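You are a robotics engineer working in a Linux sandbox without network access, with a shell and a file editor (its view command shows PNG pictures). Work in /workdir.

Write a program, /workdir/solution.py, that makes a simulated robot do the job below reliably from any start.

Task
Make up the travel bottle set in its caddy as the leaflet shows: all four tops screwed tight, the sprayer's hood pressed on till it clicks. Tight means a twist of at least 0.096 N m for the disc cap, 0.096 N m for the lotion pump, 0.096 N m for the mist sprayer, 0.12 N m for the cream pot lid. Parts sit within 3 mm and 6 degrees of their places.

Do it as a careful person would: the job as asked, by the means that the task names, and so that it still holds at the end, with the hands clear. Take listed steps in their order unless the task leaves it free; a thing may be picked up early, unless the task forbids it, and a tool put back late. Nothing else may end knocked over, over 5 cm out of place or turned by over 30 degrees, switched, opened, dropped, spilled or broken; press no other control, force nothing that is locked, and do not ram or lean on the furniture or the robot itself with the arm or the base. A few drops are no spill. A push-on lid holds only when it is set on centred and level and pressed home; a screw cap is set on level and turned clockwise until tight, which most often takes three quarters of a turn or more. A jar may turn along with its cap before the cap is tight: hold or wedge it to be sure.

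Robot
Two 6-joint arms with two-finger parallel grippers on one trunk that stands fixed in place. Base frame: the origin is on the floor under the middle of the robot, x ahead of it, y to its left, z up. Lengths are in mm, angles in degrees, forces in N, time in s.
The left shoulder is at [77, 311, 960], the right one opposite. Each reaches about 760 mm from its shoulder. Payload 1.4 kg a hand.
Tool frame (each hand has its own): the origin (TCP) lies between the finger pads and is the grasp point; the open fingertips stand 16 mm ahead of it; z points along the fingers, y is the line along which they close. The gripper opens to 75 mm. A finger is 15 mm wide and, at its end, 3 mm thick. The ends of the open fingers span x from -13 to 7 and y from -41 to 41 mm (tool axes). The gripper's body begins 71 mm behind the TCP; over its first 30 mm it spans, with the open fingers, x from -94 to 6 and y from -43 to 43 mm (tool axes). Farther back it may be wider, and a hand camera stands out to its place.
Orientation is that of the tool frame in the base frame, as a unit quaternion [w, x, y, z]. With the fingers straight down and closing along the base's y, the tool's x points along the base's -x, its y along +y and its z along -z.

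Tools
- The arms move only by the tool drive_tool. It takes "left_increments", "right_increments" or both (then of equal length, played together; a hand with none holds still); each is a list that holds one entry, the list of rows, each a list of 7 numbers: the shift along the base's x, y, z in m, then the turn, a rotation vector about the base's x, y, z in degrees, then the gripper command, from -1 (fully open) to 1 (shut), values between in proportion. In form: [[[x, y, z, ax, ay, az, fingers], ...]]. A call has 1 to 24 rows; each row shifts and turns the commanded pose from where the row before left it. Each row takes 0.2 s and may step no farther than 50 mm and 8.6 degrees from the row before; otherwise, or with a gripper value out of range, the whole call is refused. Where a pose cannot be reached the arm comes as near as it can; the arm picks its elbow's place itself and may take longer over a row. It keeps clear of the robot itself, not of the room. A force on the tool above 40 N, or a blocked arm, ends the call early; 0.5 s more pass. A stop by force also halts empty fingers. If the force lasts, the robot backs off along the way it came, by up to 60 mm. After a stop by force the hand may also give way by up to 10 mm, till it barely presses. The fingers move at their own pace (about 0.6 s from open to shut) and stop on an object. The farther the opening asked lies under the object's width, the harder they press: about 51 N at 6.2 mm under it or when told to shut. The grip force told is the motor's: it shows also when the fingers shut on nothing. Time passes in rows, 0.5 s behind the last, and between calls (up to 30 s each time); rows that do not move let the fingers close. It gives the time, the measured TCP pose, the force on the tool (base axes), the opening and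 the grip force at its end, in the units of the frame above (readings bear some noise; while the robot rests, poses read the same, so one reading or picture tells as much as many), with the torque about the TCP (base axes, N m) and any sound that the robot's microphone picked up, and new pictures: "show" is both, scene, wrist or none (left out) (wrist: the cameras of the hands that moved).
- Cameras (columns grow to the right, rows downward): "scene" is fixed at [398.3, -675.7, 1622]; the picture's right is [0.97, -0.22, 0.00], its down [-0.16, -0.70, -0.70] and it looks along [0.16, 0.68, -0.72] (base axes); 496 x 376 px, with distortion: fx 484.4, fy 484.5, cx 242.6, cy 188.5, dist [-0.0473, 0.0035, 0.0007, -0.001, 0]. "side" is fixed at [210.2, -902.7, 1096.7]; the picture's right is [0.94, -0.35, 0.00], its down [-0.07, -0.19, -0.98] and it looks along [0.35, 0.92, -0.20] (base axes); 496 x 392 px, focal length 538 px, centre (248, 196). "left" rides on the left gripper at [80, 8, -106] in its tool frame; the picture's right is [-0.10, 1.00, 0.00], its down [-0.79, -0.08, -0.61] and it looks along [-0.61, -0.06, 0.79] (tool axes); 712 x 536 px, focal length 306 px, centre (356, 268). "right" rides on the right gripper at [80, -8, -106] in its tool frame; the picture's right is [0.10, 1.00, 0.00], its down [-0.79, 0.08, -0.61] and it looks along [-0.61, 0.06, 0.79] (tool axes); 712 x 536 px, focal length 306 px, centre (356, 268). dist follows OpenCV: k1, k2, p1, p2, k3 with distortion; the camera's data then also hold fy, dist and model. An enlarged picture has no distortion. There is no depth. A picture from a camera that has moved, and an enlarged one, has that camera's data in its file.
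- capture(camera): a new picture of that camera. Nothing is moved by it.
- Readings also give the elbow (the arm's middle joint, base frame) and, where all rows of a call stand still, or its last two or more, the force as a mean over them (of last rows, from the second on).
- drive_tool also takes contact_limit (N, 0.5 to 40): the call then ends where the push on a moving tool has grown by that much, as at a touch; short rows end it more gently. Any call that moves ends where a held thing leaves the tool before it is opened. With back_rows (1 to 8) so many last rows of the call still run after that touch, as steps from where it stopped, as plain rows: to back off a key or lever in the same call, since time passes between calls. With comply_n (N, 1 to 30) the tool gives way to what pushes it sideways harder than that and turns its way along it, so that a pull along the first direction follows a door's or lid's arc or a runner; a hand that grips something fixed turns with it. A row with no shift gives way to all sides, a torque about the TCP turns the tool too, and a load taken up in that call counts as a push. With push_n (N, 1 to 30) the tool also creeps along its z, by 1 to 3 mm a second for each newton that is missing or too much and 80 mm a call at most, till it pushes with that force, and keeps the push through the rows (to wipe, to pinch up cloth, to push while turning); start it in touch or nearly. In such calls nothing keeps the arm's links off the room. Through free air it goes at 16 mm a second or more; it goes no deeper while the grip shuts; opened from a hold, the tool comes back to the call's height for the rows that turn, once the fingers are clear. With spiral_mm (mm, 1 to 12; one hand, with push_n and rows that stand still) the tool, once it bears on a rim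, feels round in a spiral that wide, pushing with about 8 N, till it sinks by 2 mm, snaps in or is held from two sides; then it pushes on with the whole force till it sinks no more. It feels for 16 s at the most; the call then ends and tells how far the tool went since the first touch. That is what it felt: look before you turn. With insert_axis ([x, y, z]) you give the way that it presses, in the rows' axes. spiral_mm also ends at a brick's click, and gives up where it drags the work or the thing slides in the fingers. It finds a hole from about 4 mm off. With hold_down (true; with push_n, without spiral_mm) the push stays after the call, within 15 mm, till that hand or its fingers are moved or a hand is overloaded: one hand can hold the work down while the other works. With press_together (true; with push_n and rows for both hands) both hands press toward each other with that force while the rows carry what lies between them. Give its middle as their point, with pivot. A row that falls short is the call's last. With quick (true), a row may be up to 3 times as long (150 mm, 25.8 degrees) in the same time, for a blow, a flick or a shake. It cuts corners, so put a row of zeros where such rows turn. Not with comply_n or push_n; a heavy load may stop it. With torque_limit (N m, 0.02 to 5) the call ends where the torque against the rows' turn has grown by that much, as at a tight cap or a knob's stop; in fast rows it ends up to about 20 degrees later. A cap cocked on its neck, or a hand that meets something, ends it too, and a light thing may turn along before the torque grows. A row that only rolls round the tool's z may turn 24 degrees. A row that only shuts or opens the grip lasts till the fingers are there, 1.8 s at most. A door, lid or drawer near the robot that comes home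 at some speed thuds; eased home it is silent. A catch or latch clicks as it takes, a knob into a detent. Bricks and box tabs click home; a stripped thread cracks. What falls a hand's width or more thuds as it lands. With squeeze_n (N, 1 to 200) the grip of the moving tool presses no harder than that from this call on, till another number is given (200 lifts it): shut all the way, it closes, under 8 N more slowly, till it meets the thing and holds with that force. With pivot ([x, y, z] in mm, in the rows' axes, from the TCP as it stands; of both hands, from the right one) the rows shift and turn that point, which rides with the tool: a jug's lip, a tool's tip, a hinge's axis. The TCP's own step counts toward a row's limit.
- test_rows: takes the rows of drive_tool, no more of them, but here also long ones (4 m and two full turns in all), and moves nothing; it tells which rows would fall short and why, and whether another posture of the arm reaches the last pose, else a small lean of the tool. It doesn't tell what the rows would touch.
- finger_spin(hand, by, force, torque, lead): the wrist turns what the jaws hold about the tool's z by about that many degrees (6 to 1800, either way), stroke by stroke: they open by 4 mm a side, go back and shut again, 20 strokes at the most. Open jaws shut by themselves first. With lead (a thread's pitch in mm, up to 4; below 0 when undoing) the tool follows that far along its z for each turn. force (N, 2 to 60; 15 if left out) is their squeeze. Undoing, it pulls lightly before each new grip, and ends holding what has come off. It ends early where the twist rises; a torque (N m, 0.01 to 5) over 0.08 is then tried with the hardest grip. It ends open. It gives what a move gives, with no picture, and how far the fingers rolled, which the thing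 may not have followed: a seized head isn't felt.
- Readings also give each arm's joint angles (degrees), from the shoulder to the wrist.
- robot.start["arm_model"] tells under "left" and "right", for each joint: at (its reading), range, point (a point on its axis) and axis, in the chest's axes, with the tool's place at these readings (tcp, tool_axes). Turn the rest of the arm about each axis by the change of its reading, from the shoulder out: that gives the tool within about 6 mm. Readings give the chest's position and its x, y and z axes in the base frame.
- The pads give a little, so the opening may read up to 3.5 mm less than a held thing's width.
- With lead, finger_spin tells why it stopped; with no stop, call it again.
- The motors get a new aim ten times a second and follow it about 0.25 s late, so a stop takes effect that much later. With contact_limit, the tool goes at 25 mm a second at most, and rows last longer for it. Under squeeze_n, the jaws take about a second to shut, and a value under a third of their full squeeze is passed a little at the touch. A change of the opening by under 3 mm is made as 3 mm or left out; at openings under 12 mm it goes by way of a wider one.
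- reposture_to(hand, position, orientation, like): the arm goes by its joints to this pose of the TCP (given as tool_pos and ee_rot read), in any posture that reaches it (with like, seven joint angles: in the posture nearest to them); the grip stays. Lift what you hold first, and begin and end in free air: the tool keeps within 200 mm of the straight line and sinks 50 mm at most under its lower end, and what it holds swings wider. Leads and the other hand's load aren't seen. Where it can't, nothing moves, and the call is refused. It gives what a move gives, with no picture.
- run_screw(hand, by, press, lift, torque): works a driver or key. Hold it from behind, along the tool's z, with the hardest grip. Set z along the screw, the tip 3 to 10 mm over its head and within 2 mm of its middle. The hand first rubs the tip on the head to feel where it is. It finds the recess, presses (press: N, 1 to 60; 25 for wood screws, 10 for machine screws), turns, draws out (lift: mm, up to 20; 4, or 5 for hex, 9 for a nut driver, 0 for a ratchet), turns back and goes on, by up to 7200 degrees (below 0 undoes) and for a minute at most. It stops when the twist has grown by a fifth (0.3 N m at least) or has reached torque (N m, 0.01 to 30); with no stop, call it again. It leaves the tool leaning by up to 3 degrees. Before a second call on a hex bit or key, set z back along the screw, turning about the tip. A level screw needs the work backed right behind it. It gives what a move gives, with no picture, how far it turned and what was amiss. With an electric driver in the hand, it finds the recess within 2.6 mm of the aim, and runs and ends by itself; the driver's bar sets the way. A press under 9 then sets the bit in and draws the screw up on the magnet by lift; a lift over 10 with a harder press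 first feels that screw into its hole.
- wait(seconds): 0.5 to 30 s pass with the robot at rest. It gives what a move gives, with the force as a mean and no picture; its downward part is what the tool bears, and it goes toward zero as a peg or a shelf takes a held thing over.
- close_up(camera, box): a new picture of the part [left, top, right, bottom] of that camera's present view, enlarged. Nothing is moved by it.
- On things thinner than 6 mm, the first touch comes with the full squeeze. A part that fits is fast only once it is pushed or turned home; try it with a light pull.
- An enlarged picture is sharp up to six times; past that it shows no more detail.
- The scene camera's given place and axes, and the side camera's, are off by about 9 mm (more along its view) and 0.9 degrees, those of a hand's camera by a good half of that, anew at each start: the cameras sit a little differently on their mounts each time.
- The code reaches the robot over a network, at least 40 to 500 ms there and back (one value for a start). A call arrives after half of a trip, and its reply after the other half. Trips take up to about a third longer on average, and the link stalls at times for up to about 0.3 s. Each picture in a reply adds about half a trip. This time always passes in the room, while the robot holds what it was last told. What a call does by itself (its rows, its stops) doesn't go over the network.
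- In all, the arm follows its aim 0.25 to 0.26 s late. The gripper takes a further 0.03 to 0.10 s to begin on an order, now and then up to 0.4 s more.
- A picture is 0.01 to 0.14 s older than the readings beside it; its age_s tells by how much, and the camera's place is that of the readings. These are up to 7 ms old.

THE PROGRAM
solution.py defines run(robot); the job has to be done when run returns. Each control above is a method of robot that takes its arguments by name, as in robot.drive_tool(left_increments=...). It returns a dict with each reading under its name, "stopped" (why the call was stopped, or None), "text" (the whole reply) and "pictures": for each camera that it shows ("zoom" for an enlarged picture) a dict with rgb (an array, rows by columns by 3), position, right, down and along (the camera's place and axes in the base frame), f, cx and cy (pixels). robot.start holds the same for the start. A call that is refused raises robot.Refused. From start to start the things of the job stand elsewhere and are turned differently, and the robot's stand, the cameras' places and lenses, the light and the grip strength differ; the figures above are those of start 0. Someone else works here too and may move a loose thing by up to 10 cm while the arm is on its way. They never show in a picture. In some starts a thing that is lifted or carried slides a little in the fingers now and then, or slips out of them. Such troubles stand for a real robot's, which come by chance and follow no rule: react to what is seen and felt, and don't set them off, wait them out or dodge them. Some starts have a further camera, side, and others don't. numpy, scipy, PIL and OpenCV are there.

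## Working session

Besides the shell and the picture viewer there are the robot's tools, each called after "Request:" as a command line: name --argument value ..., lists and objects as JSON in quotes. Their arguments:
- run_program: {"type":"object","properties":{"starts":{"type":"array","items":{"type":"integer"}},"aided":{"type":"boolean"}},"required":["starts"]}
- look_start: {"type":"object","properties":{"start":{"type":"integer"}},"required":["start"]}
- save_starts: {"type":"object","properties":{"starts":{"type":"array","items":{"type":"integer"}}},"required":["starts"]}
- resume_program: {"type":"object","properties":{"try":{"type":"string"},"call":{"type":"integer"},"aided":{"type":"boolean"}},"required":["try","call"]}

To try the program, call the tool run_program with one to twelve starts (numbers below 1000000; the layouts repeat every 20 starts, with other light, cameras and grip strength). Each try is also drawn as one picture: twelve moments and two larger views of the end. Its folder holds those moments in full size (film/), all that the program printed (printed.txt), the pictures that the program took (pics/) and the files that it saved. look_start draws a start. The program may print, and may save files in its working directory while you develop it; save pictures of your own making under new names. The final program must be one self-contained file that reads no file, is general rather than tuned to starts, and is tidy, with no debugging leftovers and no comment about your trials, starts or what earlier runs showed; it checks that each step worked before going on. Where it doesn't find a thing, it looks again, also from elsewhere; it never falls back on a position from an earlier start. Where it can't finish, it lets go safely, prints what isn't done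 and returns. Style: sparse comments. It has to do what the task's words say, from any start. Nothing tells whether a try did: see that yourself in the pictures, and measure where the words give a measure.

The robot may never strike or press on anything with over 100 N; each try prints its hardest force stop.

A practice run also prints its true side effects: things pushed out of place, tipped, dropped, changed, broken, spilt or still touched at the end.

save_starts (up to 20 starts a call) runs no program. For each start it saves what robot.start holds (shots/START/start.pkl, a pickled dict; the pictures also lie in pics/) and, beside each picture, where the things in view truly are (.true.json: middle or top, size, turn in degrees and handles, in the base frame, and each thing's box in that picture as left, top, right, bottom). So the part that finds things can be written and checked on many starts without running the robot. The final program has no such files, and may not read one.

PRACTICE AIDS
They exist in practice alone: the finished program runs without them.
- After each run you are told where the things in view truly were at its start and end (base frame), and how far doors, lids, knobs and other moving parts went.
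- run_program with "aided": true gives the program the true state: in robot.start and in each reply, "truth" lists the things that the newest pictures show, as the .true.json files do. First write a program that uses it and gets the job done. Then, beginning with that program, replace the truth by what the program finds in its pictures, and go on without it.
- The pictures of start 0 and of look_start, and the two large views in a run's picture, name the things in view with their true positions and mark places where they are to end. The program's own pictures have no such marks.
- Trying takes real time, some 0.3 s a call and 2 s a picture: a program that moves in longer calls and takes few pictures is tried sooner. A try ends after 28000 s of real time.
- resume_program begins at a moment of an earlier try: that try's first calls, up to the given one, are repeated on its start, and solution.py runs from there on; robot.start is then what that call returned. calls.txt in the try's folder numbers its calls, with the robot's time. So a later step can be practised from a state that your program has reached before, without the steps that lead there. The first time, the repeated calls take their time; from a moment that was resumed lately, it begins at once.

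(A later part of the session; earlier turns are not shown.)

```bash
cd /workdir && awk '/PLAN green/,/STATE orange/' runs/022_start9/log.txt | grep -v "hold " | cut -c1-250 | head -120
```

```text
PLAN green left (np.float64(-0.6242252444482546), 50) caddy [ 0. 96.  6.]
#30 t=96 look left innov [-0.75 -0.13 -0.06 -0.08 -0.11 -0.11] all 0.88 board:1.00/46 green:0.86/208[ 0.3 -0.1 -0.   0.  -0.  -0.6] 5.0s
      green est-true [ 0.1 -0.3  0.4] lean 0.0/0 yaw -0/-90.0 [748.0, 837.0]
#32 t=99 look left innov [ 0.15 -0.29 -0.29  0.05  0.05 -0.04] all 0.89 board:1.00/50 green:0.82/208[ 0.6 -0.1  0.   0.   0.  -0.4] 1.1s
      green est-true [ 0.7 -0.5  0.4] lean 0.0/0 yaw -1/-90.0 [748.0, 837.0]
#34 t=102 look left innov [ 0.21  0.34  0.25 -0.08 -0.06 -0.03] all 0.88 board:1.00/49 green:0.85/157[-0.2  0.2  0.   0.   0.   0.7] 1.0s
      green est-true [ 0.5 -0.3  0.4] lean 0.0/0 yaw 0/-90.0 [748.0, 837.0]
      closed green 33.4 [ 1.57  0.98  1.19 -0.12 -0.45 -0.05]
#42 t=113 look left innov [ 0.05  0.13 -0.27  0.02  0.03  0.01] all 0.89 board:1.00/47 green:0.87/149[ 0.1  0.1 -0.1  0.1 -0.   0. ] 0.7s
      green est-true [ 0.9 -0.2  0.4] lean 0.4/0 yaw -0/-90.0 [762.0, 851.0]
#44 t=117 look left innov [ 0.56  0.64  2.04  0.01 -0.19  0.01] all 0.85 board:0.96/24 caddy:0.85/397[-0.3 -0.4 -0.  -0.   0.  -0.2] green:0.87/149[ 0.8  0.6  2.   0.  -0.2  0. ] 1.5s
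      caddy est-true [-0.2 -0.4 -0.1] lean 0.0/0 yaw -0/-90.0 [748.0, 782.0]
      green est-true [ 0.2 -0.1 -0.2] lean 0.2/0 yaw 0/-90.0 [793.0, 882.0]
#47 t=120 look left innov [-0.02  0.12 -0.41  0.06 -0.    0.01] all 0.86 board:1.00/23 caddy:0.86/421[ 0.  -0.1  0.  -0.   0.   0. ] green:0.83/149[-0.1  0.2 -0.4  0.1  0.  -0. ] 0.8s
      caddy est-true [-0.2 -0.5 -0.1] lean 0.0/0 yaw 0/-90.0 [748.0, 782.0]
      green est-true [-0.5  0.1 -0.2] lean 0.3/0 yaw 0/-90.0 [785.0, 874.0]
      sink 29.5 aim 27.4 [ 0.2  -1.1   0.   -0.09 -0.28  0.02] 0
      sink 25.9 aim 23.4 [ 0.33 -0.8   0.   -0.24 -0.27 -0.04] 0
      sink 19.9 aim 19.4 [-0.7   0.62  0.   -0.16  0.24  0.22] 0
      sink 16.5 aim 15.4 [-0.36  0.71  0.    0.01  0.24  0.19] 0
      sink 12.0 aim 11.4 [-0.33 -0.39  0.   -0.24  0.08 -0.12] 0
      sink 9.1 aim 7.4 [-0.51  0.23  0.   -0.    0.09  0.03] 0
      sink 5.0 aim 3.4 [-0.46  0.22  0.    0.    0.09  0.01] 0
      sink 3.8 aim -0.6 [-0.32 -0.07  0.    0.04 -0.02 -0.07] 0
      sink 3.4 aim 3.8 [-0.82 -0.19  0.    0.1   0.08  0.08] 2
      sink 2.7 aim 3.4 [-0.85 -0.4   0.    0.08  0.33 -0.13] 3.5
      sink 2.0 aim 2.7 [-1.22 -0.15  0.    0.1   0.48  0.  ] 5.0
   landed green 4.8 0
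#63 t=141 look left innov [-0.21 -0.11 -0.16 -0.02  0.01  0.01] all 0.87 board:1.00/24 caddy:0.87/381[-0.4  0.1 -0.  -0.   0.   0. ] green:0.57/149[-0.1 -0.1 -0.3  0.  -0.  -0. ] 0.9s
      caddy est-true [-0.6 -0.4 -0.1] lean 0.0/0 yaw 0/-90.0 [748.0, 782.0]
      green est-true [-0.3 -0.3  3.5] lean 0.3/2 yaw -0/-90.0 [791.0, 881.0]
SLID green [ 2.39 -0.1   2.52 -0.07 -2.93 -0.03]
#66 t=145 look left innov [ 0.12  0.08  0.5   0.   -0.04 -0.01] all 0.88 board:0.97/29 caddy:0.88/379[-0.1 -0.1 -0.  -0.   0.   0.1] green:0.90/167[ 0.2  0.1  0.5 -0.  -0.  -0. ] 0.6s
      caddy est-true [-0.6 -0.4 -0.1] lean 0.0/0 yaw 0/-90.0 [748.0, 782.0]
      green est-true [-0.3 -0.1  0.3] lean 0.5/1 yaw 0/-90.0 [795.0, 885.0]
#69 t=148 look left innov [-0.01  0.18 -0.07  0.04 -0.02 -0.01] all 0.90 board:1.00/24 caddy:0.91/443[ 0.5 -0.1  0.  -0.   0.  -0.1] green:0.88/167[ 0.   0.2 -0.1  0.1 -0.  -0. ] 0.7s
      caddy est-true [-0.2 -0.5 -0.1] lean 0.0/0 yaw 0/-90.0 [748.0, 782.0]
      green est-true [ 0.  -0.7  0.3] lean 0.0/1 yaw 0/-90.0 [783.0, 873.0]
      sink 27.4 aim 26.8 [ 0.37 -0.49  0.    0.09 -0.13 -0.16] 0
      sink 23.9 aim 22.8 [ 0.58 -0.52  0.    0.03 -0.28 -0.16] 0
      sink 22.0 aim 18.8 [ 1.03 -0.55  0.   -0.04 -0.49 -0.09] 0
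      sink 16.3 aim 14.8 [ 0.17  0.08  0.   -0.02 -0.38 -0.08] 0
      sink 10.6 aim 10.8 [ 0.89 -0.15  0.   -0.06 -0.13  0.02] 0
      sink 9.3 aim 6.8 [ 1.2   0.05  0.   -0.   -0.28  0.05] 0
      sink 4.1 aim 2.8 [ 1.52 -0.07  0.   -0.01 -0.13  0.11] 0
      sink 0.6 aim -1.2 [ 1.52 -0.1   0.    0.04 -0.02  0.07] 0
      sink 0.3 aim -5.2 [ 1.55 -0.11  0.    0.04 -0.02  0.08] 0
      sink 0.8 aim 0.3 [ 1.09 -0.24  0.    0.03 -0.03 -0.07] 2
      sink 0.2 aim 0.8 [0.52 0.04 0.   0.03 0.13 0.16] 3.5
      sink -0.6 aim 0.2 [-0.08 -0.12 -0.    0.03  0.33  0.04] 5.0
   landed green 2.1 0
#89 t=174 look left innov [-0.03 -0.12 -0.17 -0.02 -0.04 -0.02] all 0.92 board:1.00/29 caddy:0.92/610[0.2 0.1 0.  0.  0.  0. ] green:0.93/183[ 0.2 -0.3  0.   0.  -0.  -0. ] 0.8s
      caddy est-true [ 0.  -0.4 -0.1] lean 0.0/0 yaw 0/-90.0 [748.0, 782.0]
      green est-true [-0.1  0.2  0.4] lean 0.0/0 yaw 0/-90.0 [754.0, 843.0]
STATE green call 89
PLAN orange left (np.float64(-0.8037120297610656), 50) caddy [ 0. 32.  6.]
#92 t=179 look left innov [ 0.07 -0.52  0.07  0.01 -0.01 -0.08] all 0.85 board:0.98/54 orange:0.91/208[-0.2  0.1 -0.  -0.  -0.  -0.4] 1.1s
      orange est-true [ 0.3 -0.3  0.4] lean 0.0/0 yaw -0/-90.0 [748.0, 837.0]
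#94 t=181 look left innov [-0.03  0.06 -0.06  0.03  0.02 -0.01] all 0.87 board:1.00/55 orange:0.85/208[ 0.5 -0.2  0.   0.  -0.   0.1] 0.7s
      orange est-true [ 0.8 -0.5  0.4] lean 0.0/0 yaw -0/-90.0 [748.0, 837.0]
#96 t=184 look left innov [0.18 0.07 0.24 0.   0.   0.01] all 0.88 board:1.00/44 orange:0.87/157[-0.4 -0.1 -0.   0.   0.   0.1] 0.7s
      orange est-true [ 0.4 -0.6  0.4] lean 0.0/0 yaw 0/-90.0 [748.0, 837.0]
      closed orange 33.4 [ 0.18  0.09  0.19 -0.07  0.    0.33]
#102 t=193 look left innov [ 0.08  0.34 -0.31  0.13  0.09  0.08] all 0.89 board:1.00/44 orange:0.58/149[-0.2  0.5 -0.4  0.2 -0.2  0. ] 0.7s
      orange est-true [ 0.1 -0.4  1.9] lean 0.4/3 yaw 0/-90.0 [758.0, 849.0]
SLID orange [ 1.1   0.06  1.71 -0.36 -4.41  0.11]
#104 t=198 look left innov [ 0.18 -0.14  0.15 -0.05 -0.07 -0.01] all 0.87 board:1.00/37 caddy:0.86/474[-0.9  0.3 -0.   0.   0.   0.1] orange:0.84/185[ 0.2 -0.2  0.1 -0.1 -0.  -0. ] 0.8s
      caddy est-true [-0.5 -0.3 -0.1] lean 0.0/0 yaw 0/-90.0 [748.0, 782.0]
      orange est-true [-0.4 -0.4 -0.1] lean 0.1/1 yaw -0/-91.0 [794.0, 884.0]
#107 t=201 look left innov [-0.17  0.07 -0.55  0.02 -0.01  0.  ] all 0.89 board:0.72/39 caddy:0.90/519[ 0.1 -0.1  0.   0.   0.  -0.1] orange:0.83/185[-0.2  0.1 -0.5  0.  -0.   0. ] 0.7s
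      caddy est-true [-0.4 -0.4 -0.1] lean 0.0/0 yaw -0/-90.0 [748.0, 782.0]
      orange est-true [ 0.1 -0.  -0. ] lean 0.3/1 yaw 0/-90.0 [786.0, 876.0]
      sink 31.0 aim 28.2 [ 0.95  0.07  0.   -0.1  -0.25 -0.02] 0
      sink 26.3 aim 24.2 [ 0.79  0.12  0.   -0.1  -0.25 -0.01] 0
      sink 23.0 aim 20.2 [ 0.58 -0.52  0.   -0.03 -0.13  0.01] 0
      sink 18.1 aim 16.2 [ 0.63 -0.59  0.    0.01  0.   -0.1 ] 0
      sink 13.5 aim 12.2 [ 0.54 -0.3   0.    0.1   0.37  0.09] 0
      sink 11.6 aim 8.2 [ 0.87 -0.2   0.    0.09  0.12  0.11] 0
      sink 5.2 aim 4.2 [ 0.9  -0.42  0.    0.02  0.11  0.06] 0
      sink 2.3 aim 0.2 [ 0.99 -0.45  0.    0.02  0.11  0.06] 0
      sink 2.0 aim -3.8 [ 1.07 -0.34  0.   -0.02 -0.14  0.08] 0
      sink 2.5 aim 2.0 [ 0.42 -0.08  0.   -0.03 -0.24  0.09] 2
      sink 1.7 aim 2.5 [-0.67  0.14  0.    0.23  0.46 -0.07] 3.5
      sink 0.8 aim 1.7 [-0.87  0.26  0.    0.22  0.36 -0.07] 5.0
   landed orange 3.5 0
#130 t=231 look left innov [ 0.16  0.25  0.05  0.05 -0.05 -0.02] all 0.88 board:1.00/37 caddy:0.86/482[-0.1 -0.1  0.   0.   0.   0.1] orange:0.57/185[ 0.2  0.3  0.2  0.1  0.  -0. ] 0.7s
      caddy est-true [-0.5 -0.5 -0.1] lean 0.0/0 yaw 0/-90.0 [748.0, 782.0]
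      orange est-true [ 0.1 -0.2  3.1] lean 0.3/0 yaw 0/-90.0 [792.0, 881.0]
SLID orange [ 2.38  0.14  1.52 -0.44  0.3  -0.41]
#133 t=235 look left innov [-0.04  0.06  0.11 -0.02 -0.01  0.  ] all 0.88 board:0.95/38 caddy:0.87/460[ 0.1  0.1 -0.   0.   0.  -0. ] orange:0.91/173[ 0.   0.   0.1 -0.  -0.  -0. ] 0.7s
      caddy est-true [-0.4 -0.4 -0.1] lean 0.0/0 yaw 0/-90.0 [748.0, 782.0]
      orange est-true [-0.7 -0.1 -0.1] lean 0.1/0 yaw -0/-91.0 [795.0, 885.0]
#138 t=239 look left innov [-0.04  0.09 -0.16  0.01  0.05  0.12] all 0.88 board:0.97/38 caddy:0.86/503[ 0.1  0.  -0.   0.  -0.   0.1] orange:0.91/172[-0.1  0.1 -0.1  0.   0.   0.1] 2.3s
      caddy est-true [-0.4 -0.4 -0.1] lean 0.0/0 yaw 0/-90.0 [748.0, 782.0]
      orange est-true [-1.  -0.1  0. ] lean 0.3/0 yaw 0/-91.0 [786.0, 876.0]
      sink 27.3 aim 26.5 [ 1.41 -0.83  0.   -0.18 -0.56 -0.02] 0
      sink 27.4 aim 22.5 [ 2.38 -0.98  0.   -0.2  -0.91 -0.09] 0
      sink 27.1 aim 27.4 [ 1.88 -1.14  0.   -0.13 -0.31 -0.12] 2
      sink 26.7 aim 27.1 [ 1.87 -0.92  0.   -0.05 -0.31 -0.1 ] 3.5
      sink 24.3 aim 26.7 [-2.22  0.24  0.    0.14  0.5  -0.05] 5.0
   landed orange 27.1 0
#152 t=256 look left innov [ 0.11  0.32  0.13  0.05 -0.    0.  ] all 0.90 board:1.00/36 caddy:0.89/438[-0.4 -0.2  0.   0.  -0.  -0.1] orange:0.91/173[0.1 0.4 0.1 0.  0.  0. ] 0.7s
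      caddy est-true [-0.8 -0.6 -0.1] lean 0.0/0 yaw 0/-90.0 [748.0, 782.0]
      orange est-true [-0.9 -0.3 -0.5] lean 0.2/0 yaw 0/-91.0 [793.0, 882.0]
#154 t=258 look left innov [ 0.17 -0.06  0.   -0.05 -0.05  0.  ] all 0.86 board:0.68/38 caddy:0.86/469[-0.   0.2  0.   0.   0.  -0. ] orange:0.91/171[ 0.2 -0.1  0.  -0.1 -0.1  0. ] 1.2s
      caddy est-true [-0.8 -0.3 -0.1] lean 0.0/0 yaw 0/-90.0 [748.0, 782.0]
      orange est-true [-1.3 -0.4  0.2] lean 0.3/0 yaw -0/-91.0 [788.0, 877.0]
      sink 28.2 aim 27.7 [0.16 0.92 0.   0.18 0.11 0.19] 0
      sink 26.1 aim 23.7 [-0.31  1.1   0.    0.22  0.11  0.17] 0
      sink 25.2 aim 19.7 [-0.81  1.03  0.    0.14  0.11  0.18] 0
      sink 17.5 aim 25.2 [-2.88  0.98  0.    0.17  0.96  0.15] 2
      sink 10.7 aim 13.5 [-1.98  0.33  0.    0.33  0.96  0.02] 0
      sink 9.3 aim 9.5 [-1.93  0.44  0.    0.26  0.72  0.07] 0
      sink 5.1 aim 5.5 [-1.71  0.41  0.    0.22  0.61  0.08] 0
      sink 1.0 aim 1.5 [-1.77  0.37  0.    0.24  0.71  0.03] 0
      sink -0.1 aim -2.5 [-1.85  0.39 -0.    0.25  0.71  0.01] 0
      sink -0.4 aim -6.5 [-1.8   0.37 -0.    0.25  0.71 -0.01] 0
      sink -0.0 aim -0.4 [-2.02  0.36 -0.    0.21  0.86  0.08] 2
      sink -0.8 aim -0.0 [-1.94  0.57 -0.    0.17  0.86 -0.07] 3.5
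      sink -1.5 aim -0.8 [-2.29  0.87 -0.    0.34  0.97 -0.12] 5.0
```

```bash
cd /workdir && cat tools/jo.py; python tools/jo.py 022_start8 right 975 1066 | cut -c1-200
```

```text
import sys; sys.path.insert(0,'/workdir/tools')
from rep import *
run,a,i0,i1=sys.argv[1],sys.argv[2],int(sys.argv[3]),int(sys.argv[4])
C=list(calls('/workdir/runs/%s/calls.pkl'%run))
def rd(r,a):
    w,x,y,z=r[a+'_ee_rot']; return pose(r[a+'_tool_pos'],Rotation.from_quat([x,y,z,w]).as_matrix())
cmd=rd(C[0][2],a); sh=np.array(C[0][2]['chest position'])+(60,300*(1 if a=='left' else -1),0)
for i,(n,k,r) in enumerate(C):
    rows=k.get(a+'_increments',[[]])[0]
    for row in rows: cmd=nudged(cmd,np.array(row[:6])*(1000,1000,1000,1,1,1))
    if i0<=i<=i1:
        if a+'_joint angles' in r: print(i,n[:5],len(rows),'t=%.1f'%r['time'],np.delete(r[a+'_joint angles'],2),'cmd',posture(sh,cmd)[0].round(1),gap(cmd,rd(r,a)).round(1),r[a+'_contact_force'],r[a+'_opening'])
        else: print(i,n,[(np.array(p['position']),p.get('age_s')) for p in r['pictures'].values()])
    if r.get('stopped') or 'out of reach' in r['text']: cmd=rd(r,a)
975 drive 4 t=1518.0 [31.3 56.9 72.4 -9.9 98.9  5.2] cmd [31.2 58.2 73.1 -7.9 -9.9  5.4] [ -9.   -9.4 -24.4  -2.3   3.1  -1.1] [-1.1, -0.7, 1.9] 40.9
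976 drive 4 t=1519.4 [ 33.8  58.8  68.2  -5.5 110.8  13.8] cmd [ 33.7  60.   68.8  -3.3 -21.6  14.1] [ -8.9 -10.  -23.8  -2.3   3.1  -0.9] [-1.3, -0.3, 2.5] 40.9
977 drive 4 t=1520.8 [ 36.   62.8  59.3   3.9 122.   24. ] cmd [ 35.8  64.   59.9   6.  -32.4  24. ] [ -8.8 -10.1 -22.6  -2.5   3.   -0.5] [-0.8, 0.0, 1.5] 40.9
978 drive 4 t=1522.2 [ 37.7  70.5  42.6  19.5 131.7  35.7] cmd [ 37.6  72.1  42.2  22.7 -42.   36. ] [ -8.9  -9.9 -21.7  -2.6   3.3  -0.6] [-2.7, -1.8, 1.1] 40.9
979 drive 3 t=1523.4 [ 37.7  70.2  43.   18.9 131.7  35.5] cmd [ 37.7  70.6  43.4  19.2 -41.7  35.8] [-2.8 -2.1 -7.2 -0.4  0.7 -0.2] [-0.9, -0.8, 1.6] 40.9
980 drive 3 t=1524.7 [ 37.8  70.4  42.8  19.4 131.7  35.6] cmd [ 37.7  70.6  43.4  19.2 -41.7  35.8] [-1.7 -1.5 -5.8 -0.1  0.4 -0.1] [-1.6, -0.6, 0.5] 58.0
981 drive 20 t=1529.4 [ 20.9  71.4  40.8  20.3  48.9 -37.2] cmd [ 20.7  73.1  38.7  21.9  41.5 -37.1] [-0.7 -2.2 -8.1 -0.1  1.2  0.1] [-6.0, -2.6, 0.1] 58.0
982 capture [(array([ 612.6, -112.3,  821.8]), 0.104)]
983 drive 3 t=1531.5 [ 20.8  73.2  36.7  23.1  48.7 -37.2] cmd [ 20.5  73.4  37.   23.1  41.6 -36.8] [-1.  -2.8 -3.7  0.1  0.8 -0.1] [-2.9, -0.7, 0.3] 58.0
984 drive 3 t=1532.6 [ 20.7  73.2  36.5  23.4  48.7 -37.2] cmd [ 20.5  73.5  36.7  23.3  41.6 -36.8] [-0.9 -2.6 -3.6  0.1  0.7 -0.3] [-2.0, -0.5, 0.7] 58.0
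985 drive 3 t=1533.8 [ 20.8  73.5  36.   23.4  48.9 -36.9] cmd [ 20.5  72.7  36.7  23.   41.3 -36.7] [ 0.7 -2.5  4.7  0.3 -0.1 -0.2] [2.0, 1.1, -0.1] 58.0
986 drive 3 t=1535.0 [ 20.8  73.3  36.2  23.5  48.9 -36.9] cmd [ 20.5  72.3  36.9  23.   41.7 -36.9] [ 0.9 -1.5  8.1  0.7 -0.5  0.2] [0.2, 0.4, -0.4] 58.0
987 drive 6 t=1537.4 [ 20.7  72.6  36.6  23.4  48.8 -37. ] cmd [ 20.5  72.3  36.9  23.   41.7 -36.9] [ 0.7 -1.3  2.   0.4 -0.1  0. ] [-2.1, -0.8, -0.7] 40.9
988 drive 3 t=1538.6 [ 20.7  72.4  36.   24.3  48.8 -37. ] cmd [ 20.5  71.6  37.3  23.   41.8 -37. ] [ 0.8 -1.   3.5  0.6 -0.6  0.2] [-1.1, -0.2, -1.0] 40.9
989 drive 3 t=1539.9 [ 20.7  71.9  37.5  22.7  48.8 -37. ] cmd [ 20.5  71.6  37.3  23.   41.8 -37. ] [ 0.2 -1.3  4.8  0.5 -0.1  0.2] [2.0, 0.6, 0.4] 57.7
990 drive 3 t=1541.1 [ 20.8  72.6  37.1  22.9  48.8 -36.8] cmd [ 20.7  73.3  36.8  23.3  41.4 -36.7] [-1.8 -1.7 -7.4 -0.3  0.9  0. ] [-1.1, -0.8, 0.7] 57.7
991 drive 3 t=1542.3 [ 20.9  73.4  36.2  23.6  49.1 -37.1] cmd [ 20.8  73.8  36.2  23.7  41.1 -37.1] [-1.2 -1.  -4.2 -0.   0.5  0.1] [-3.8, -1.6, 0.5] 57.7
992 drive 3 t=1543.7 [ 20.9  73.9  35.2  24.1  48.6 -37. ] cmd [ 20.9  73.8  36.1  23.5  41.6 -36.8] [-2.   0.  -3.2 -0.   0.4  0. ] [-2.6, -0.5, 0.4] 57.7
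993 drive 6 t=1546.1 [ 20.9  73.9  35.6  24.   48.7 -36.9] cmd [ 20.9  73.8  36.1  23.5  41.6 -36.8] [-1.1  0.  -1.   0.3  0.2  0.1] [-1.2, 0.2, -0.7] 41.2
994 drive 3 t=1547.3 [ 21.3  71.2  41.4  19.5  50.9 -33.9] cmd [ 21.3  70.6  43.9  19.2  38.2 -33.5] [ -5.9  -4.4 -11.   -1.1   1.7  -0.8] [4.8, 1.3, 3.2] 41.2
995 drive 3 t=1548.5 [ 21.6  68.3  47.6  14.5  52.9 -30.4] cmd [ 21.7  68.1  49.3  14.5  35.9 -30.4] [ -4.7  -3.9 -10.6  -1.3   1.1  -0.8] [2.1, 0.9, 2.6] 41.2
996 drive 4 t=1549.8 [ 23.4  61.6  62.1   1.   62.9 -19.5] cmd [ 23.6  62.   62.9   1.6  25.7 -19.5] [ -4.5  -4.1 -12.2  -1.5   1.4  -1.1] [5.4, 2.4, 0.3] 41.2
997 drive 4 t=1551.3 [ 25.8  58.5  69.1  -6.1  74.1 -10.3] cmd [ 25.9  58.8  70.   -5.4  14.5 -10.2] [ -4.7  -5.6 -12.4  -1.4   1.4  -1.1] [0.5, -0.3, 2.6] 41.2
998 drive 4 t=1552.7 [28.4 57.1 71.9 -8.9 86.2 -1.9] cmd [28.4 57.4 73.1 -8.3  2.7 -1.8] [ -5.4  -7.3 -13.3  -1.4   1.5  -1. ] [-1.5, 0.3, 3.5] 41.2
999 drive 4 t=1554.1 [31.  57.2 72.  -9.  98.4  6.5] cmd [31.  58.5 72.6 -7.3 -9.2  6.5] [ -7.9  -8.7 -23.   -2.2   2.8  -0.7] [-2.6, -1.4, 1.7] 41.2
1000 drive 4 t=1555.5 [ 33.6  58.8  68.4  -5.1 109.9  15.2] cmd [ 33.4  60.3  68.5  -2.8 -20.8  15.2] [ -7.6  -9.6 -22.5  -2.5   2.8  -0.8] [-2.0, -0.4, 1.8] 41.2
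1001 drive 4 t=1556.9 [ 35.9  62.7  59.9   3.7 121.4  25.1] cmd [ 35.6  64.1  59.8   6.3 -31.6  25.2] [ -7.4  -9.8 -21.7  -2.3   3.   -0.5] [-0.9, -1.2, 1.9] 41.2
1002 drive 4 t=1558.3 [ 37.6  70.8  42.1  20.4 130.8  37.4] cmd [ 37.4  72.   42.4  22.7 -41.2  37.2] [ -8.1  -9.9 -20.6  -2.7   3.   -0.4] [-0.5, -1.6, 1.6] 41.2
1003 drive 3 t=1559.5 [ 37.6  70.6  42.   20.3 130.8  37.4] cmd [ 37.5  70.8  42.8  20.1 -40.8  37.5] [-2.2 -1.8 -6.1 -0.2  0.4 -0. ] [3.1, 3.8, -0.2] 41.2
1004 drive 3 t=1560.8 [ 37.6  70.8  42.7  19.9 130.8  37.4] cmd [ 37.5  70.8  42.8  20.1 -40.8  37.5] [-0.8 -1.2 -0.6 -0.   0.2 -0. ] [0.2, 1.1, -0.4] 58.0
1005 drive 20 t=1565.5 [ 20.6  73.   37.5  22.2  48.5 -37.4] cmd [ 20.5  73.5  36.8  23.2  41.6 -37.2] [-1.3 -2.  -2.4 -0.1  0.9 -0. ] [-5.4, -2.7, -1.7] 58.3
1006 capture [(array([ 614.6, -113.8,  819.7]), 0.115)]
1007 wait 0 t=1566.6 [ 20.6  73.   37.1  22.7  48.6 -37.4] cmd [ 20.5  73.5  36.8  23.2  41.6 -37.2] [-1.4 -2.  -4.2 -0.   0.8  0. ] [-3.9, -1.9, 1.1] 58.0
1008 capture [(array([ 615.6, -113.4,  822.5]), 0.098)]
1009 drive 3 t=1568.2 [ 20.8  75.   34.4  24.   48.9 -37.1] cmd [ 20.9  74.3  35.4  24.   40.9 -37. ] [-2.  -0.9  0.8 -0.1  0.3 -0.1] [3.9, 1.7, 0.4] 58.0
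1010 drive 3 t=1569.4 [ 21.   73.7  35.9  23.8  49.2 -37.2] cmd [ 21.1  72.8  36.2  23.4  40.9 -37.1] [ 1.   1.5  9.6  0.4 -0.8  0.1] [-0.2, -0.2, -0.3] 58.0
1011 drive 3 t=1570.5 [ 21.   73.8  35.8  23.3  49.  -37.3] cmd [ 21.1  73.8  36.   23.3  41.4 -37.1] [-2.2  1.4 -1.2  0.3  0.4  0.3] [-0.4, 0.2, -0.2] 58.0
1012 drive 3 t=1571.7 [ 21.   74.3  35.2  23.9  48.6 -37.3] cmd [ 21.1  73.9  35.9  23.4  41.5 -36.8] [-2.   1.3  0.1  0.1  0.3 -0. ] [-1.5, -0.5, 0.2] 58.0
1013 drive 3 t=1572.9 [ 21.   73.3  36.7  22.7  48.9 -36.9] cmd [ 21.1  72.8  36.3  23.1  40.9 -36.8] [ 0.6  1.4  7.2  0.  -0.6 -0. ] [2.1, 1.0, 0.1] 58.0
1014 drive 3 t=1574.1 [ 21.   73.8  35.8  23.5  49.2 -37.2] cmd [ 21.2  74.   35.7  23.7  40.8 -37.3] [-1.6  0.7 -2.5 -0.2  0.2  0.2] [0.9, 0.2, 0.1] 58.0
1015 drive 6 t=1576.7 [ 21.   73.8  35.8  23.6  49.2 -37.2] cmd [ 21.2  74.   35.7  23.7  40.8 -37.3] [-1.5  0.6 -2.8 -0.1  0.3  0.2] [-0.7, -1.0, 0.1] 40.9
1016 drive 3 t=1577.8 [ 21.5  71.2  41.1  19.6  51.5 -34.2] cmd [ 21.6  70.5  43.6  19.2  37.7 -33.7] [ -6.   -3.5 -10.   -1.    1.6  -0.8] [4.1, 0.7, 4.6] 40.9
1017 drive 3 t=1579.0 [ 21.8  68.2  47.3  14.6  53.5 -30.9] cmd [ 22.   68.1  48.9  14.5  35.4 -30.6] [-4.6 -3.3 -9.9 -1.   1.2 -0.9] [2.2, -0.7, 2.1] 40.9
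1018 drive 4 t=1580.4 [ 23.6  61.6  62.    0.9  63.5 -20.1] cmd [ 23.8  61.9  62.4   1.8  25.1 -19.8] [ -4.2  -3.8 -11.   -1.3   1.5  -0.9] [2.7, -0.4, 2.7] 40.9
1019 drive 4 t=1581.8 [ 26.   58.4  68.8  -5.9  75.1 -10.9] cmd [ 26.1  58.8  69.5  -5.1  13.9 -10.6] [ -4.3  -5.2 -11.9  -1.1   1.6  -0.9] [-0.3, -0.3, 2.4] 40.9
1020 drive 4 t=1583.2 [28.5 57.2 71.3 -8.3 86.7 -2.3] cmd [28.6 57.4 72.5 -8.   2.1 -2.2] [ -5.6  -6.  -12.4  -1.4   1.3  -1.1] [0.5, 1.2, 2.2] 40.9
1021 drive 4 t=1584.6 [31.3 57.2 71.6 -8.5 99.2  6. ] cmd [31.2 58.5 71.9 -6.9 -9.7  6. ] [ -7.2  -7.5 -22.   -2.    2.8  -0.6] [-1.3, -0.1, 1.7] 40.9
1022 drive 4 t=1586.0 [ 33.8  59.1  67.5  -4.3 110.8  14.6] cmd [ 33.7  60.3  67.7  -2.2 -21.3  14.8] [ -7.6  -7.8 -21.   -2.    2.8  -0.6] [-1.9, -1.2, 2.6] 40.9
1023 drive 4 t=1587.4 [ 35.9  63.   58.7   4.8 121.5  24.4] cmd [ 35.8  64.2  58.8   7.  -32.1  24.8] [ -7.9  -8.2 -20.   -2.1   2.7  -0.8] [-0.4, -0.5, 2.2] 40.9
1024 drive 4 t=1588.8 [ 37.8  71.   41.3  20.9 131.4  36.5] cmd [ 37.6  72.4  41.   23.8 -41.6  37. ] [ -8.1  -9.1 -19.7  -2.2   3.   -0.6] [0.2, -0.1, 0.5] 40.9
1025 drive 3 t=1590.0 [ 37.8  71.4  40.3  21.4 131.5  36.4] cmd [ 37.9  71.2  41.   21.3 -41.5  36.6] [-2.  -0.9 -3.1 -0.2  0.4 -0.1] [0.8, 0.8, 1.4] 40.9
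1026 drive 3 t=1591.4 [ 37.9  71.4  40.3  21.4 131.5  36.4] cmd [ 37.9  71.2  41.   21.3 -41.5  36.6] [-1.9 -1.  -3.  -0.2  0.4 -0.1] [2.6, 0.8, -0.5] 58.0
1027 drive 20 t=1596.0 [ 20.8  72.7  38.   21.9  48.8 -37.2] cmd [ 20.7  74.   36.   23.4  41.5 -37.2] [-0.6 -1.9 -5.6 -0.2  0.9  0.1] [-7.4, -1.6, 1.2] 58.0
1028 capture [(array([ 615.3, -111.7,  822.8]), 0.095)]
1029 drive 4 t=1600.4 [ 20.8  73.6  35.   22.4  48.7 -36.7] cmd [ 20.7  73.3  35.7  21.6  41.3 -36.1] [ 0.3 -0.9  0.4  0.3  0.  -0.3] [-3.1, -1.4, 0.0] 58.0
1030 drive 6 t=1602.8 [ 20.8  73.3  36.3  21.5  48.4 -36.3] cmd [ 20.7  73.3  35.7  21.6  41.3 -36.1] [ 2.7 -1.8  3.4 -0.  -0.4 -0.3] [-0.4, 0.0, 0.8] 40.3
1031 drive 3 t=1604.0 [ 21.5  70.6  41.9  17.4  50.9 -33.1] cmd [ 21.6  69.8  44.6  16.6  38.3 -32.6] [-5.  -3.5 -8.8 -0.6  1.3 -0.8] [3.7, -0.4, 4.4] 40.3
1032 drive 3 t=1605.2 [ 21.8  67.3  49.2  11.4  53.  -29.9] cmd [ 22.   67.5  49.8  12.1  36.  -29.6] [ -4.2  -2.9 -10.   -1.1   1.5  -0.8] [2.4, 1.2, 1.9] 40.3
1033 drive 4 t=1606.6 [ 23.7  61.2  62.3  -1.1  63.6 -19.3] cmd [ 23.9  61.7  63.   -0.4  25.6 -18.9] [ -5.3  -2.3 -12.3  -0.9   1.8  -0.8] [3.2, 1.0, 3.3] 40.3
1034 drive 4 t=1608.0 [ 26.2  58.2  68.9  -7.6  75.1 -10.6] cmd [26.1 58.7 70.  -7.1 14.4 -9.9] [ -6.3  -5.1 -15.6  -0.7   2.2  -0.8] [2.7, 0.9, 2.8] 40.3
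1035 drive 4 t=1609.3 [ 28.6  56.8  72.2 -11.   87.   -2.6] cmd [28.6 57.5 72.9 -9.8  2.6 -1.7] [ -7.5  -4.8 -17.1  -0.7   2.6  -0.9] [0.3, -0.4, 2.4] 40.3
1036 drive 4 t=1610.7 [ 31.4  57.2  71.6 -10.4  99.3   5.4] cmd [31.2 58.8 72.3 -8.7 -9.4  6.4] [ -9.6  -7.5 -28.1  -1.3   3.7  -0.8] [-2.8, -2.0, 3.8] 40.3
1037 drive 4 t=1612.1 [ 33.7  58.9  67.6  -6.  111.3  14. ] cmd [ 33.6  60.6  68.1  -4.1 -21.   15.1] [-10.4  -5.9 -28.6  -1.3   3.7  -0.4] [-1.7, -0.4, 2.8] 40.3
1038 drive 4 t=1613.5 [ 35.9  62.9  58.6   3.4 122.8  24.1] cmd [ 35.8  64.5  59.3   5.1 -31.9  24.9] [-10.3  -5.2 -28.8  -1.4   3.7   0.3] [0.8, -0.1, 3.7] 40.3
1039 drive 4 t=1614.9 [ 37.6  71.3  40.4  20.3 132.6  36.2] cmd [ 37.5  72.5  41.7  21.6 -41.5  36.8] [-10.3  -4.6 -27.5  -1.2   3.5   0.4] [-2.2, -1.1, 2.1] 40.3
1040 drive 3 t=1616.1 [ 37.8  71.3  39.9  20.6 132.8  36.1] cmd [ 37.7  71.2  40.7  20.1 -42.8  36.4] [-1.1 -1.1 -3.4  0.1  0.2 -0.2] [-1.3, -1.0, 0.1] 40.3
1041 drive 3 t=1617.5 [ 37.7  71.3  41.1  19.7 132.8  36. ] cmd [ 37.7  71.2  40.7  20.1 -42.8  36.4] [-0.1  0.5  3.4  0.4 -0.2 -0.2] [1.0, 0.2, -0.1] 58.3
1042 drive 20 t=1622.2 [ 20.8  73.1  38.   22.   49.  -37.2] cmd [ 20.6  74.1  36.   22.9  41.4 -37. ] [ 1.5 -0.6  0.2  0.2  0.1  0. ] [-2.8, 0.3, 0.2] 58.3
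1043 capture [(array([ 612.4, -113.7,  815.5]), 0.119)]
1044 wait 0 t=1623.4 [ 20.8  73.2  37.3  22.1  49.  -37.2] cmd [ 20.6  74.1  36.   22.9  41.4 -37. ] [-0.1 -1.6 -2.5  0.1  0.6  0.1] [-4.5, -0.8, -1.1] 58.3
1045 capture [(array([ 615.9, -112.1,  820.5]), 0.113)]
1046 drive 3 t=1624.8 [ 20.9  74.1  35.2  23.1  49.  -37.2] cmd [ 20.8  74.4  35.2  23.5  41.1 -37.1] [-1.7 -2.  -4.5 -0.1  0.8 -0. ] [-1.7, -0.2, 0.1] 58.3
1047 drive 3 t=1626.0 [ 20.8  74.5  34.9  23.8  49.  -37.2] cmd [ 20.8  74.7  35.   23.8  41.2 -37.1] [-1.1 -1.5 -3.   0.1  0.5 -0.1] [-5.7, -1.3, 0.4] 58.3
1048 drive 6 t=1628.6 [ 20.9  74.7  34.8  23.6  49.  -37.4] cmd [ 20.8  74.7  35.   23.8  41.2 -37.1] [-1.5 -2.  -2.2  0.1  0.7 -0.2] [0.0, 0.1, 0.0] 41.2
1049 drive 3 t=1629.8 [ 21.5  71.5  41.3  18.9  51.6 -34.1] cmd [ 21.5  71.3  42.9  19.   37.9 -33.8] [ -5.4  -3.7 -10.3  -0.8   1.6  -0.6] [5.2, 0.6, 3.4] 41.2
1050 drive 3 t=1630.9 [ 21.9  68.6  47.3  14.2  53.6 -31.2] cmd [ 21.9  68.8  48.5  14.2  35.5 -30.7] [ -4.1  -3.3 -10.1  -0.8   1.4  -0.7] [3.0, 1.5, 1.4] 41.2
1051 drive 4 t=1632.3 [ 23.7  62.4  60.8   1.5  63.6 -20.3] cmd [ 23.8  62.5  62.2   1.3  25.3 -19.9] [ -4.3  -4.4 -11.1  -1.    1.2  -1. ] [2.1, 1.0, 2.5] 41.2
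1052 drive 4 t=1633.7 [ 25.8  58.9  68.9  -6.7  74.7 -10.9] cmd [ 26.   59.3  69.5  -5.8  14.1 -10.7] [ -5.2  -3.7 -12.1  -1.3   1.6  -0.9] [0.5, -0.3, 3.0] 41.2
1053 drive 4 t=1635.1 [28.6 57.5 71.9 -9.7 86.9 -2.4] cmd [28.5 57.9 72.6 -8.7  2.3 -2.4] [ -4.9  -6.2 -12.4  -1.2   1.5  -0.7] [0.3, -0.2, 2.2] 41.2
1054 drive 4 t=1636.5 [31.2 57.7 71.6 -9.3 98.8  5.7] cmd [31.1 59.  72.1 -7.7 -9.6  5.8] [ -7.6  -8.3 -22.5  -2.    2.7  -0.7] [-1.3, -0.6, 2.4] 41.2
1055 drive 4 t=1637.9 [ 33.8  59.6  67.5  -5.1 110.8  14.4] cmd [ 33.5  60.7  68.   -3.2 -21.1  14.5] [ -7.4  -9.1 -21.5  -2.    2.7  -0.5] [-1.7, -1.4, 2.2] 41.2
1056 drive 4 t=1639.3 [ 35.9  63.4  58.8   3.9 121.6  24.3] cmd [ 35.7  64.5  59.3   5.9 -32.   24.5] [ -7.6  -9.3 -20.4  -2.1   2.8  -0.7] [-0.4, 0.3, 3.1] 41.2
1057 drive 4 t=1640.7 [ 37.7  71.3  41.7  19.8 131.5  36.1] cmd [ 37.5  72.5  41.8  22.4 -41.5  36.5] [ -7.6  -9.3 -19.1  -2.1   3.   -0.5] [-2.2, -3.1, 0.8] 41.2
1058 drive 3 t=1641.8 [ 38.   71.8  40.5  20.6 131.8  36.3] cmd [ 37.8  71.3  42.2  19.8 -41.7  36.5] [-1.1 -3.4 -3.7  0.1  0.3 -0.2] [-4.5, -4.3, 1.3] 41.2
1059 drive 3 t=1643.2 [ 37.8  71.8  40.6  20.6 131.8  36.3] cmd [ 37.8  71.3  42.2  19.8 -41.7  36.5] [-2.1 -1.6 -3.9  0.1  0.3  0. ] [-1.0, -0.4, 0.8] 58.3
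1060 drive 20 t=1647.8 [ 20.9  72.8  37.3  22.   49.2 -37. ] cmd [ 20.6  74.4  35.8  23.2  41.4 -37. ] [ -1.7  -2.7 -10.5  -0.2   1.4   0.2] [-7.9, -2.2, 0.5] 58.3
1061 capture [(array([ 616.2, -110.8,  824.8]), 0.105)]
1062 drive 4 t=1653.0 [ 20.9  72.2  37.5  20.2  49.9 -35.4] cmd [ 20.7  71.4  37.7  19.5  40.4 -35. ] [ 2.7 -1.   9.5  0.7 -0.8 -0.3] [-2.2, -1.6, -0.6] 58.3
1063 drive 6 t=1656.6 [ 20.9  71.7  37.2  19.8  49.7 -35.1] cmd [ 20.7  71.4  37.7  19.5  40.4 -35. ] [ 0.  -2.   1.   0.  -0.1 -0.2] [-1.6, 0.0, -0.6] 0.0
1064 drive 0 t=1657.7 [ 20.9  71.7  37.2  19.8  49.7 -35.1] cmd [ 20.7  71.4  37.7  19.5  40.4 -35. ] [ 0.  -2.   1.   0.  -0.1 -0.2] [-2.0, -1.3, -0.3] 0.0
1065 drive 3 t=1658.9 [ 20.9  71.6  37.2  19.2  49.8 -34.9] cmd [ 20.7  71.1  37.2  19.5  40.5 -34.7] [ 0.5 -2.   6.1  0.3 -0.1 -0.1] [1.4, 0.6, -0.7] 0.0
1066 drive 8 t=1661.2 [ 17.1  59.   55.1  16.   46.9 -37.9] cmd [ 16.9  58.6  54.3  16.8  43.4 -38.4] [ 1.5 -1.4  8.2  0.2 -0.7  0.3] [1.1, 0.0, -0.6] 0.0
```

```bash
cd /workdir && wc -l src/*.py tools/*.py && free -m
```

```text
   239 src/a_geo.py
   157 src/b_models.py
   411 src/c_vision.py
   211 src/d_arm.py
   148 src/e_scene.py
   175 src/f_motion.py
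   341 src/g_handle.py
   234 src/h_job.py
    33 tools/base0.py
    24 tools/bench.py
    92 tools/boot.py
    12 tools/cmd.py
    22 tools/cols.py
    68 tools/dev.py
    45 tools/dims.py
     7 tools/dims2.py
     6 tools/draw.py
    85 tools/dry.py
    17 tools/dump.py
    49 tools/errm.py
    20 tools/fik.py
    27 tools/fing0.py
    35 tools/fing1.py
    29 tools/fit0.py
    22 tools/fit6.py
     1 tools/full.py
    14 tools/jo.py
    34 tools/kin.py
    27 tools/lag.py
    29 tools/lag2.py
    24 tools/lag3.py
    19 tools/lk.py
    15 tools/mkframes.py
    14 tools/mont.py
    38 tools/passive.py
    25 tools/rep.py
    50 tools/shapes_p.py
     7 tools/showdims.py
    12 tools/st.py
    30 tools/t_boot.py
    32 tools/x1.py
    16 tools/x10.py
    26 tools/x2.py
    18 tools/x3.py
    33 tools/x4.py
    29 tools/x5.py
    25 tools/x6.py
    26 tools/x7.py
     9 tools/x8.py
    29 tools/x9.py
  3091 total
               total        used        free      shared  buff/cache   available
Mem:            3984         377        3183          13         659        3607
Swap:              0           0           0
```

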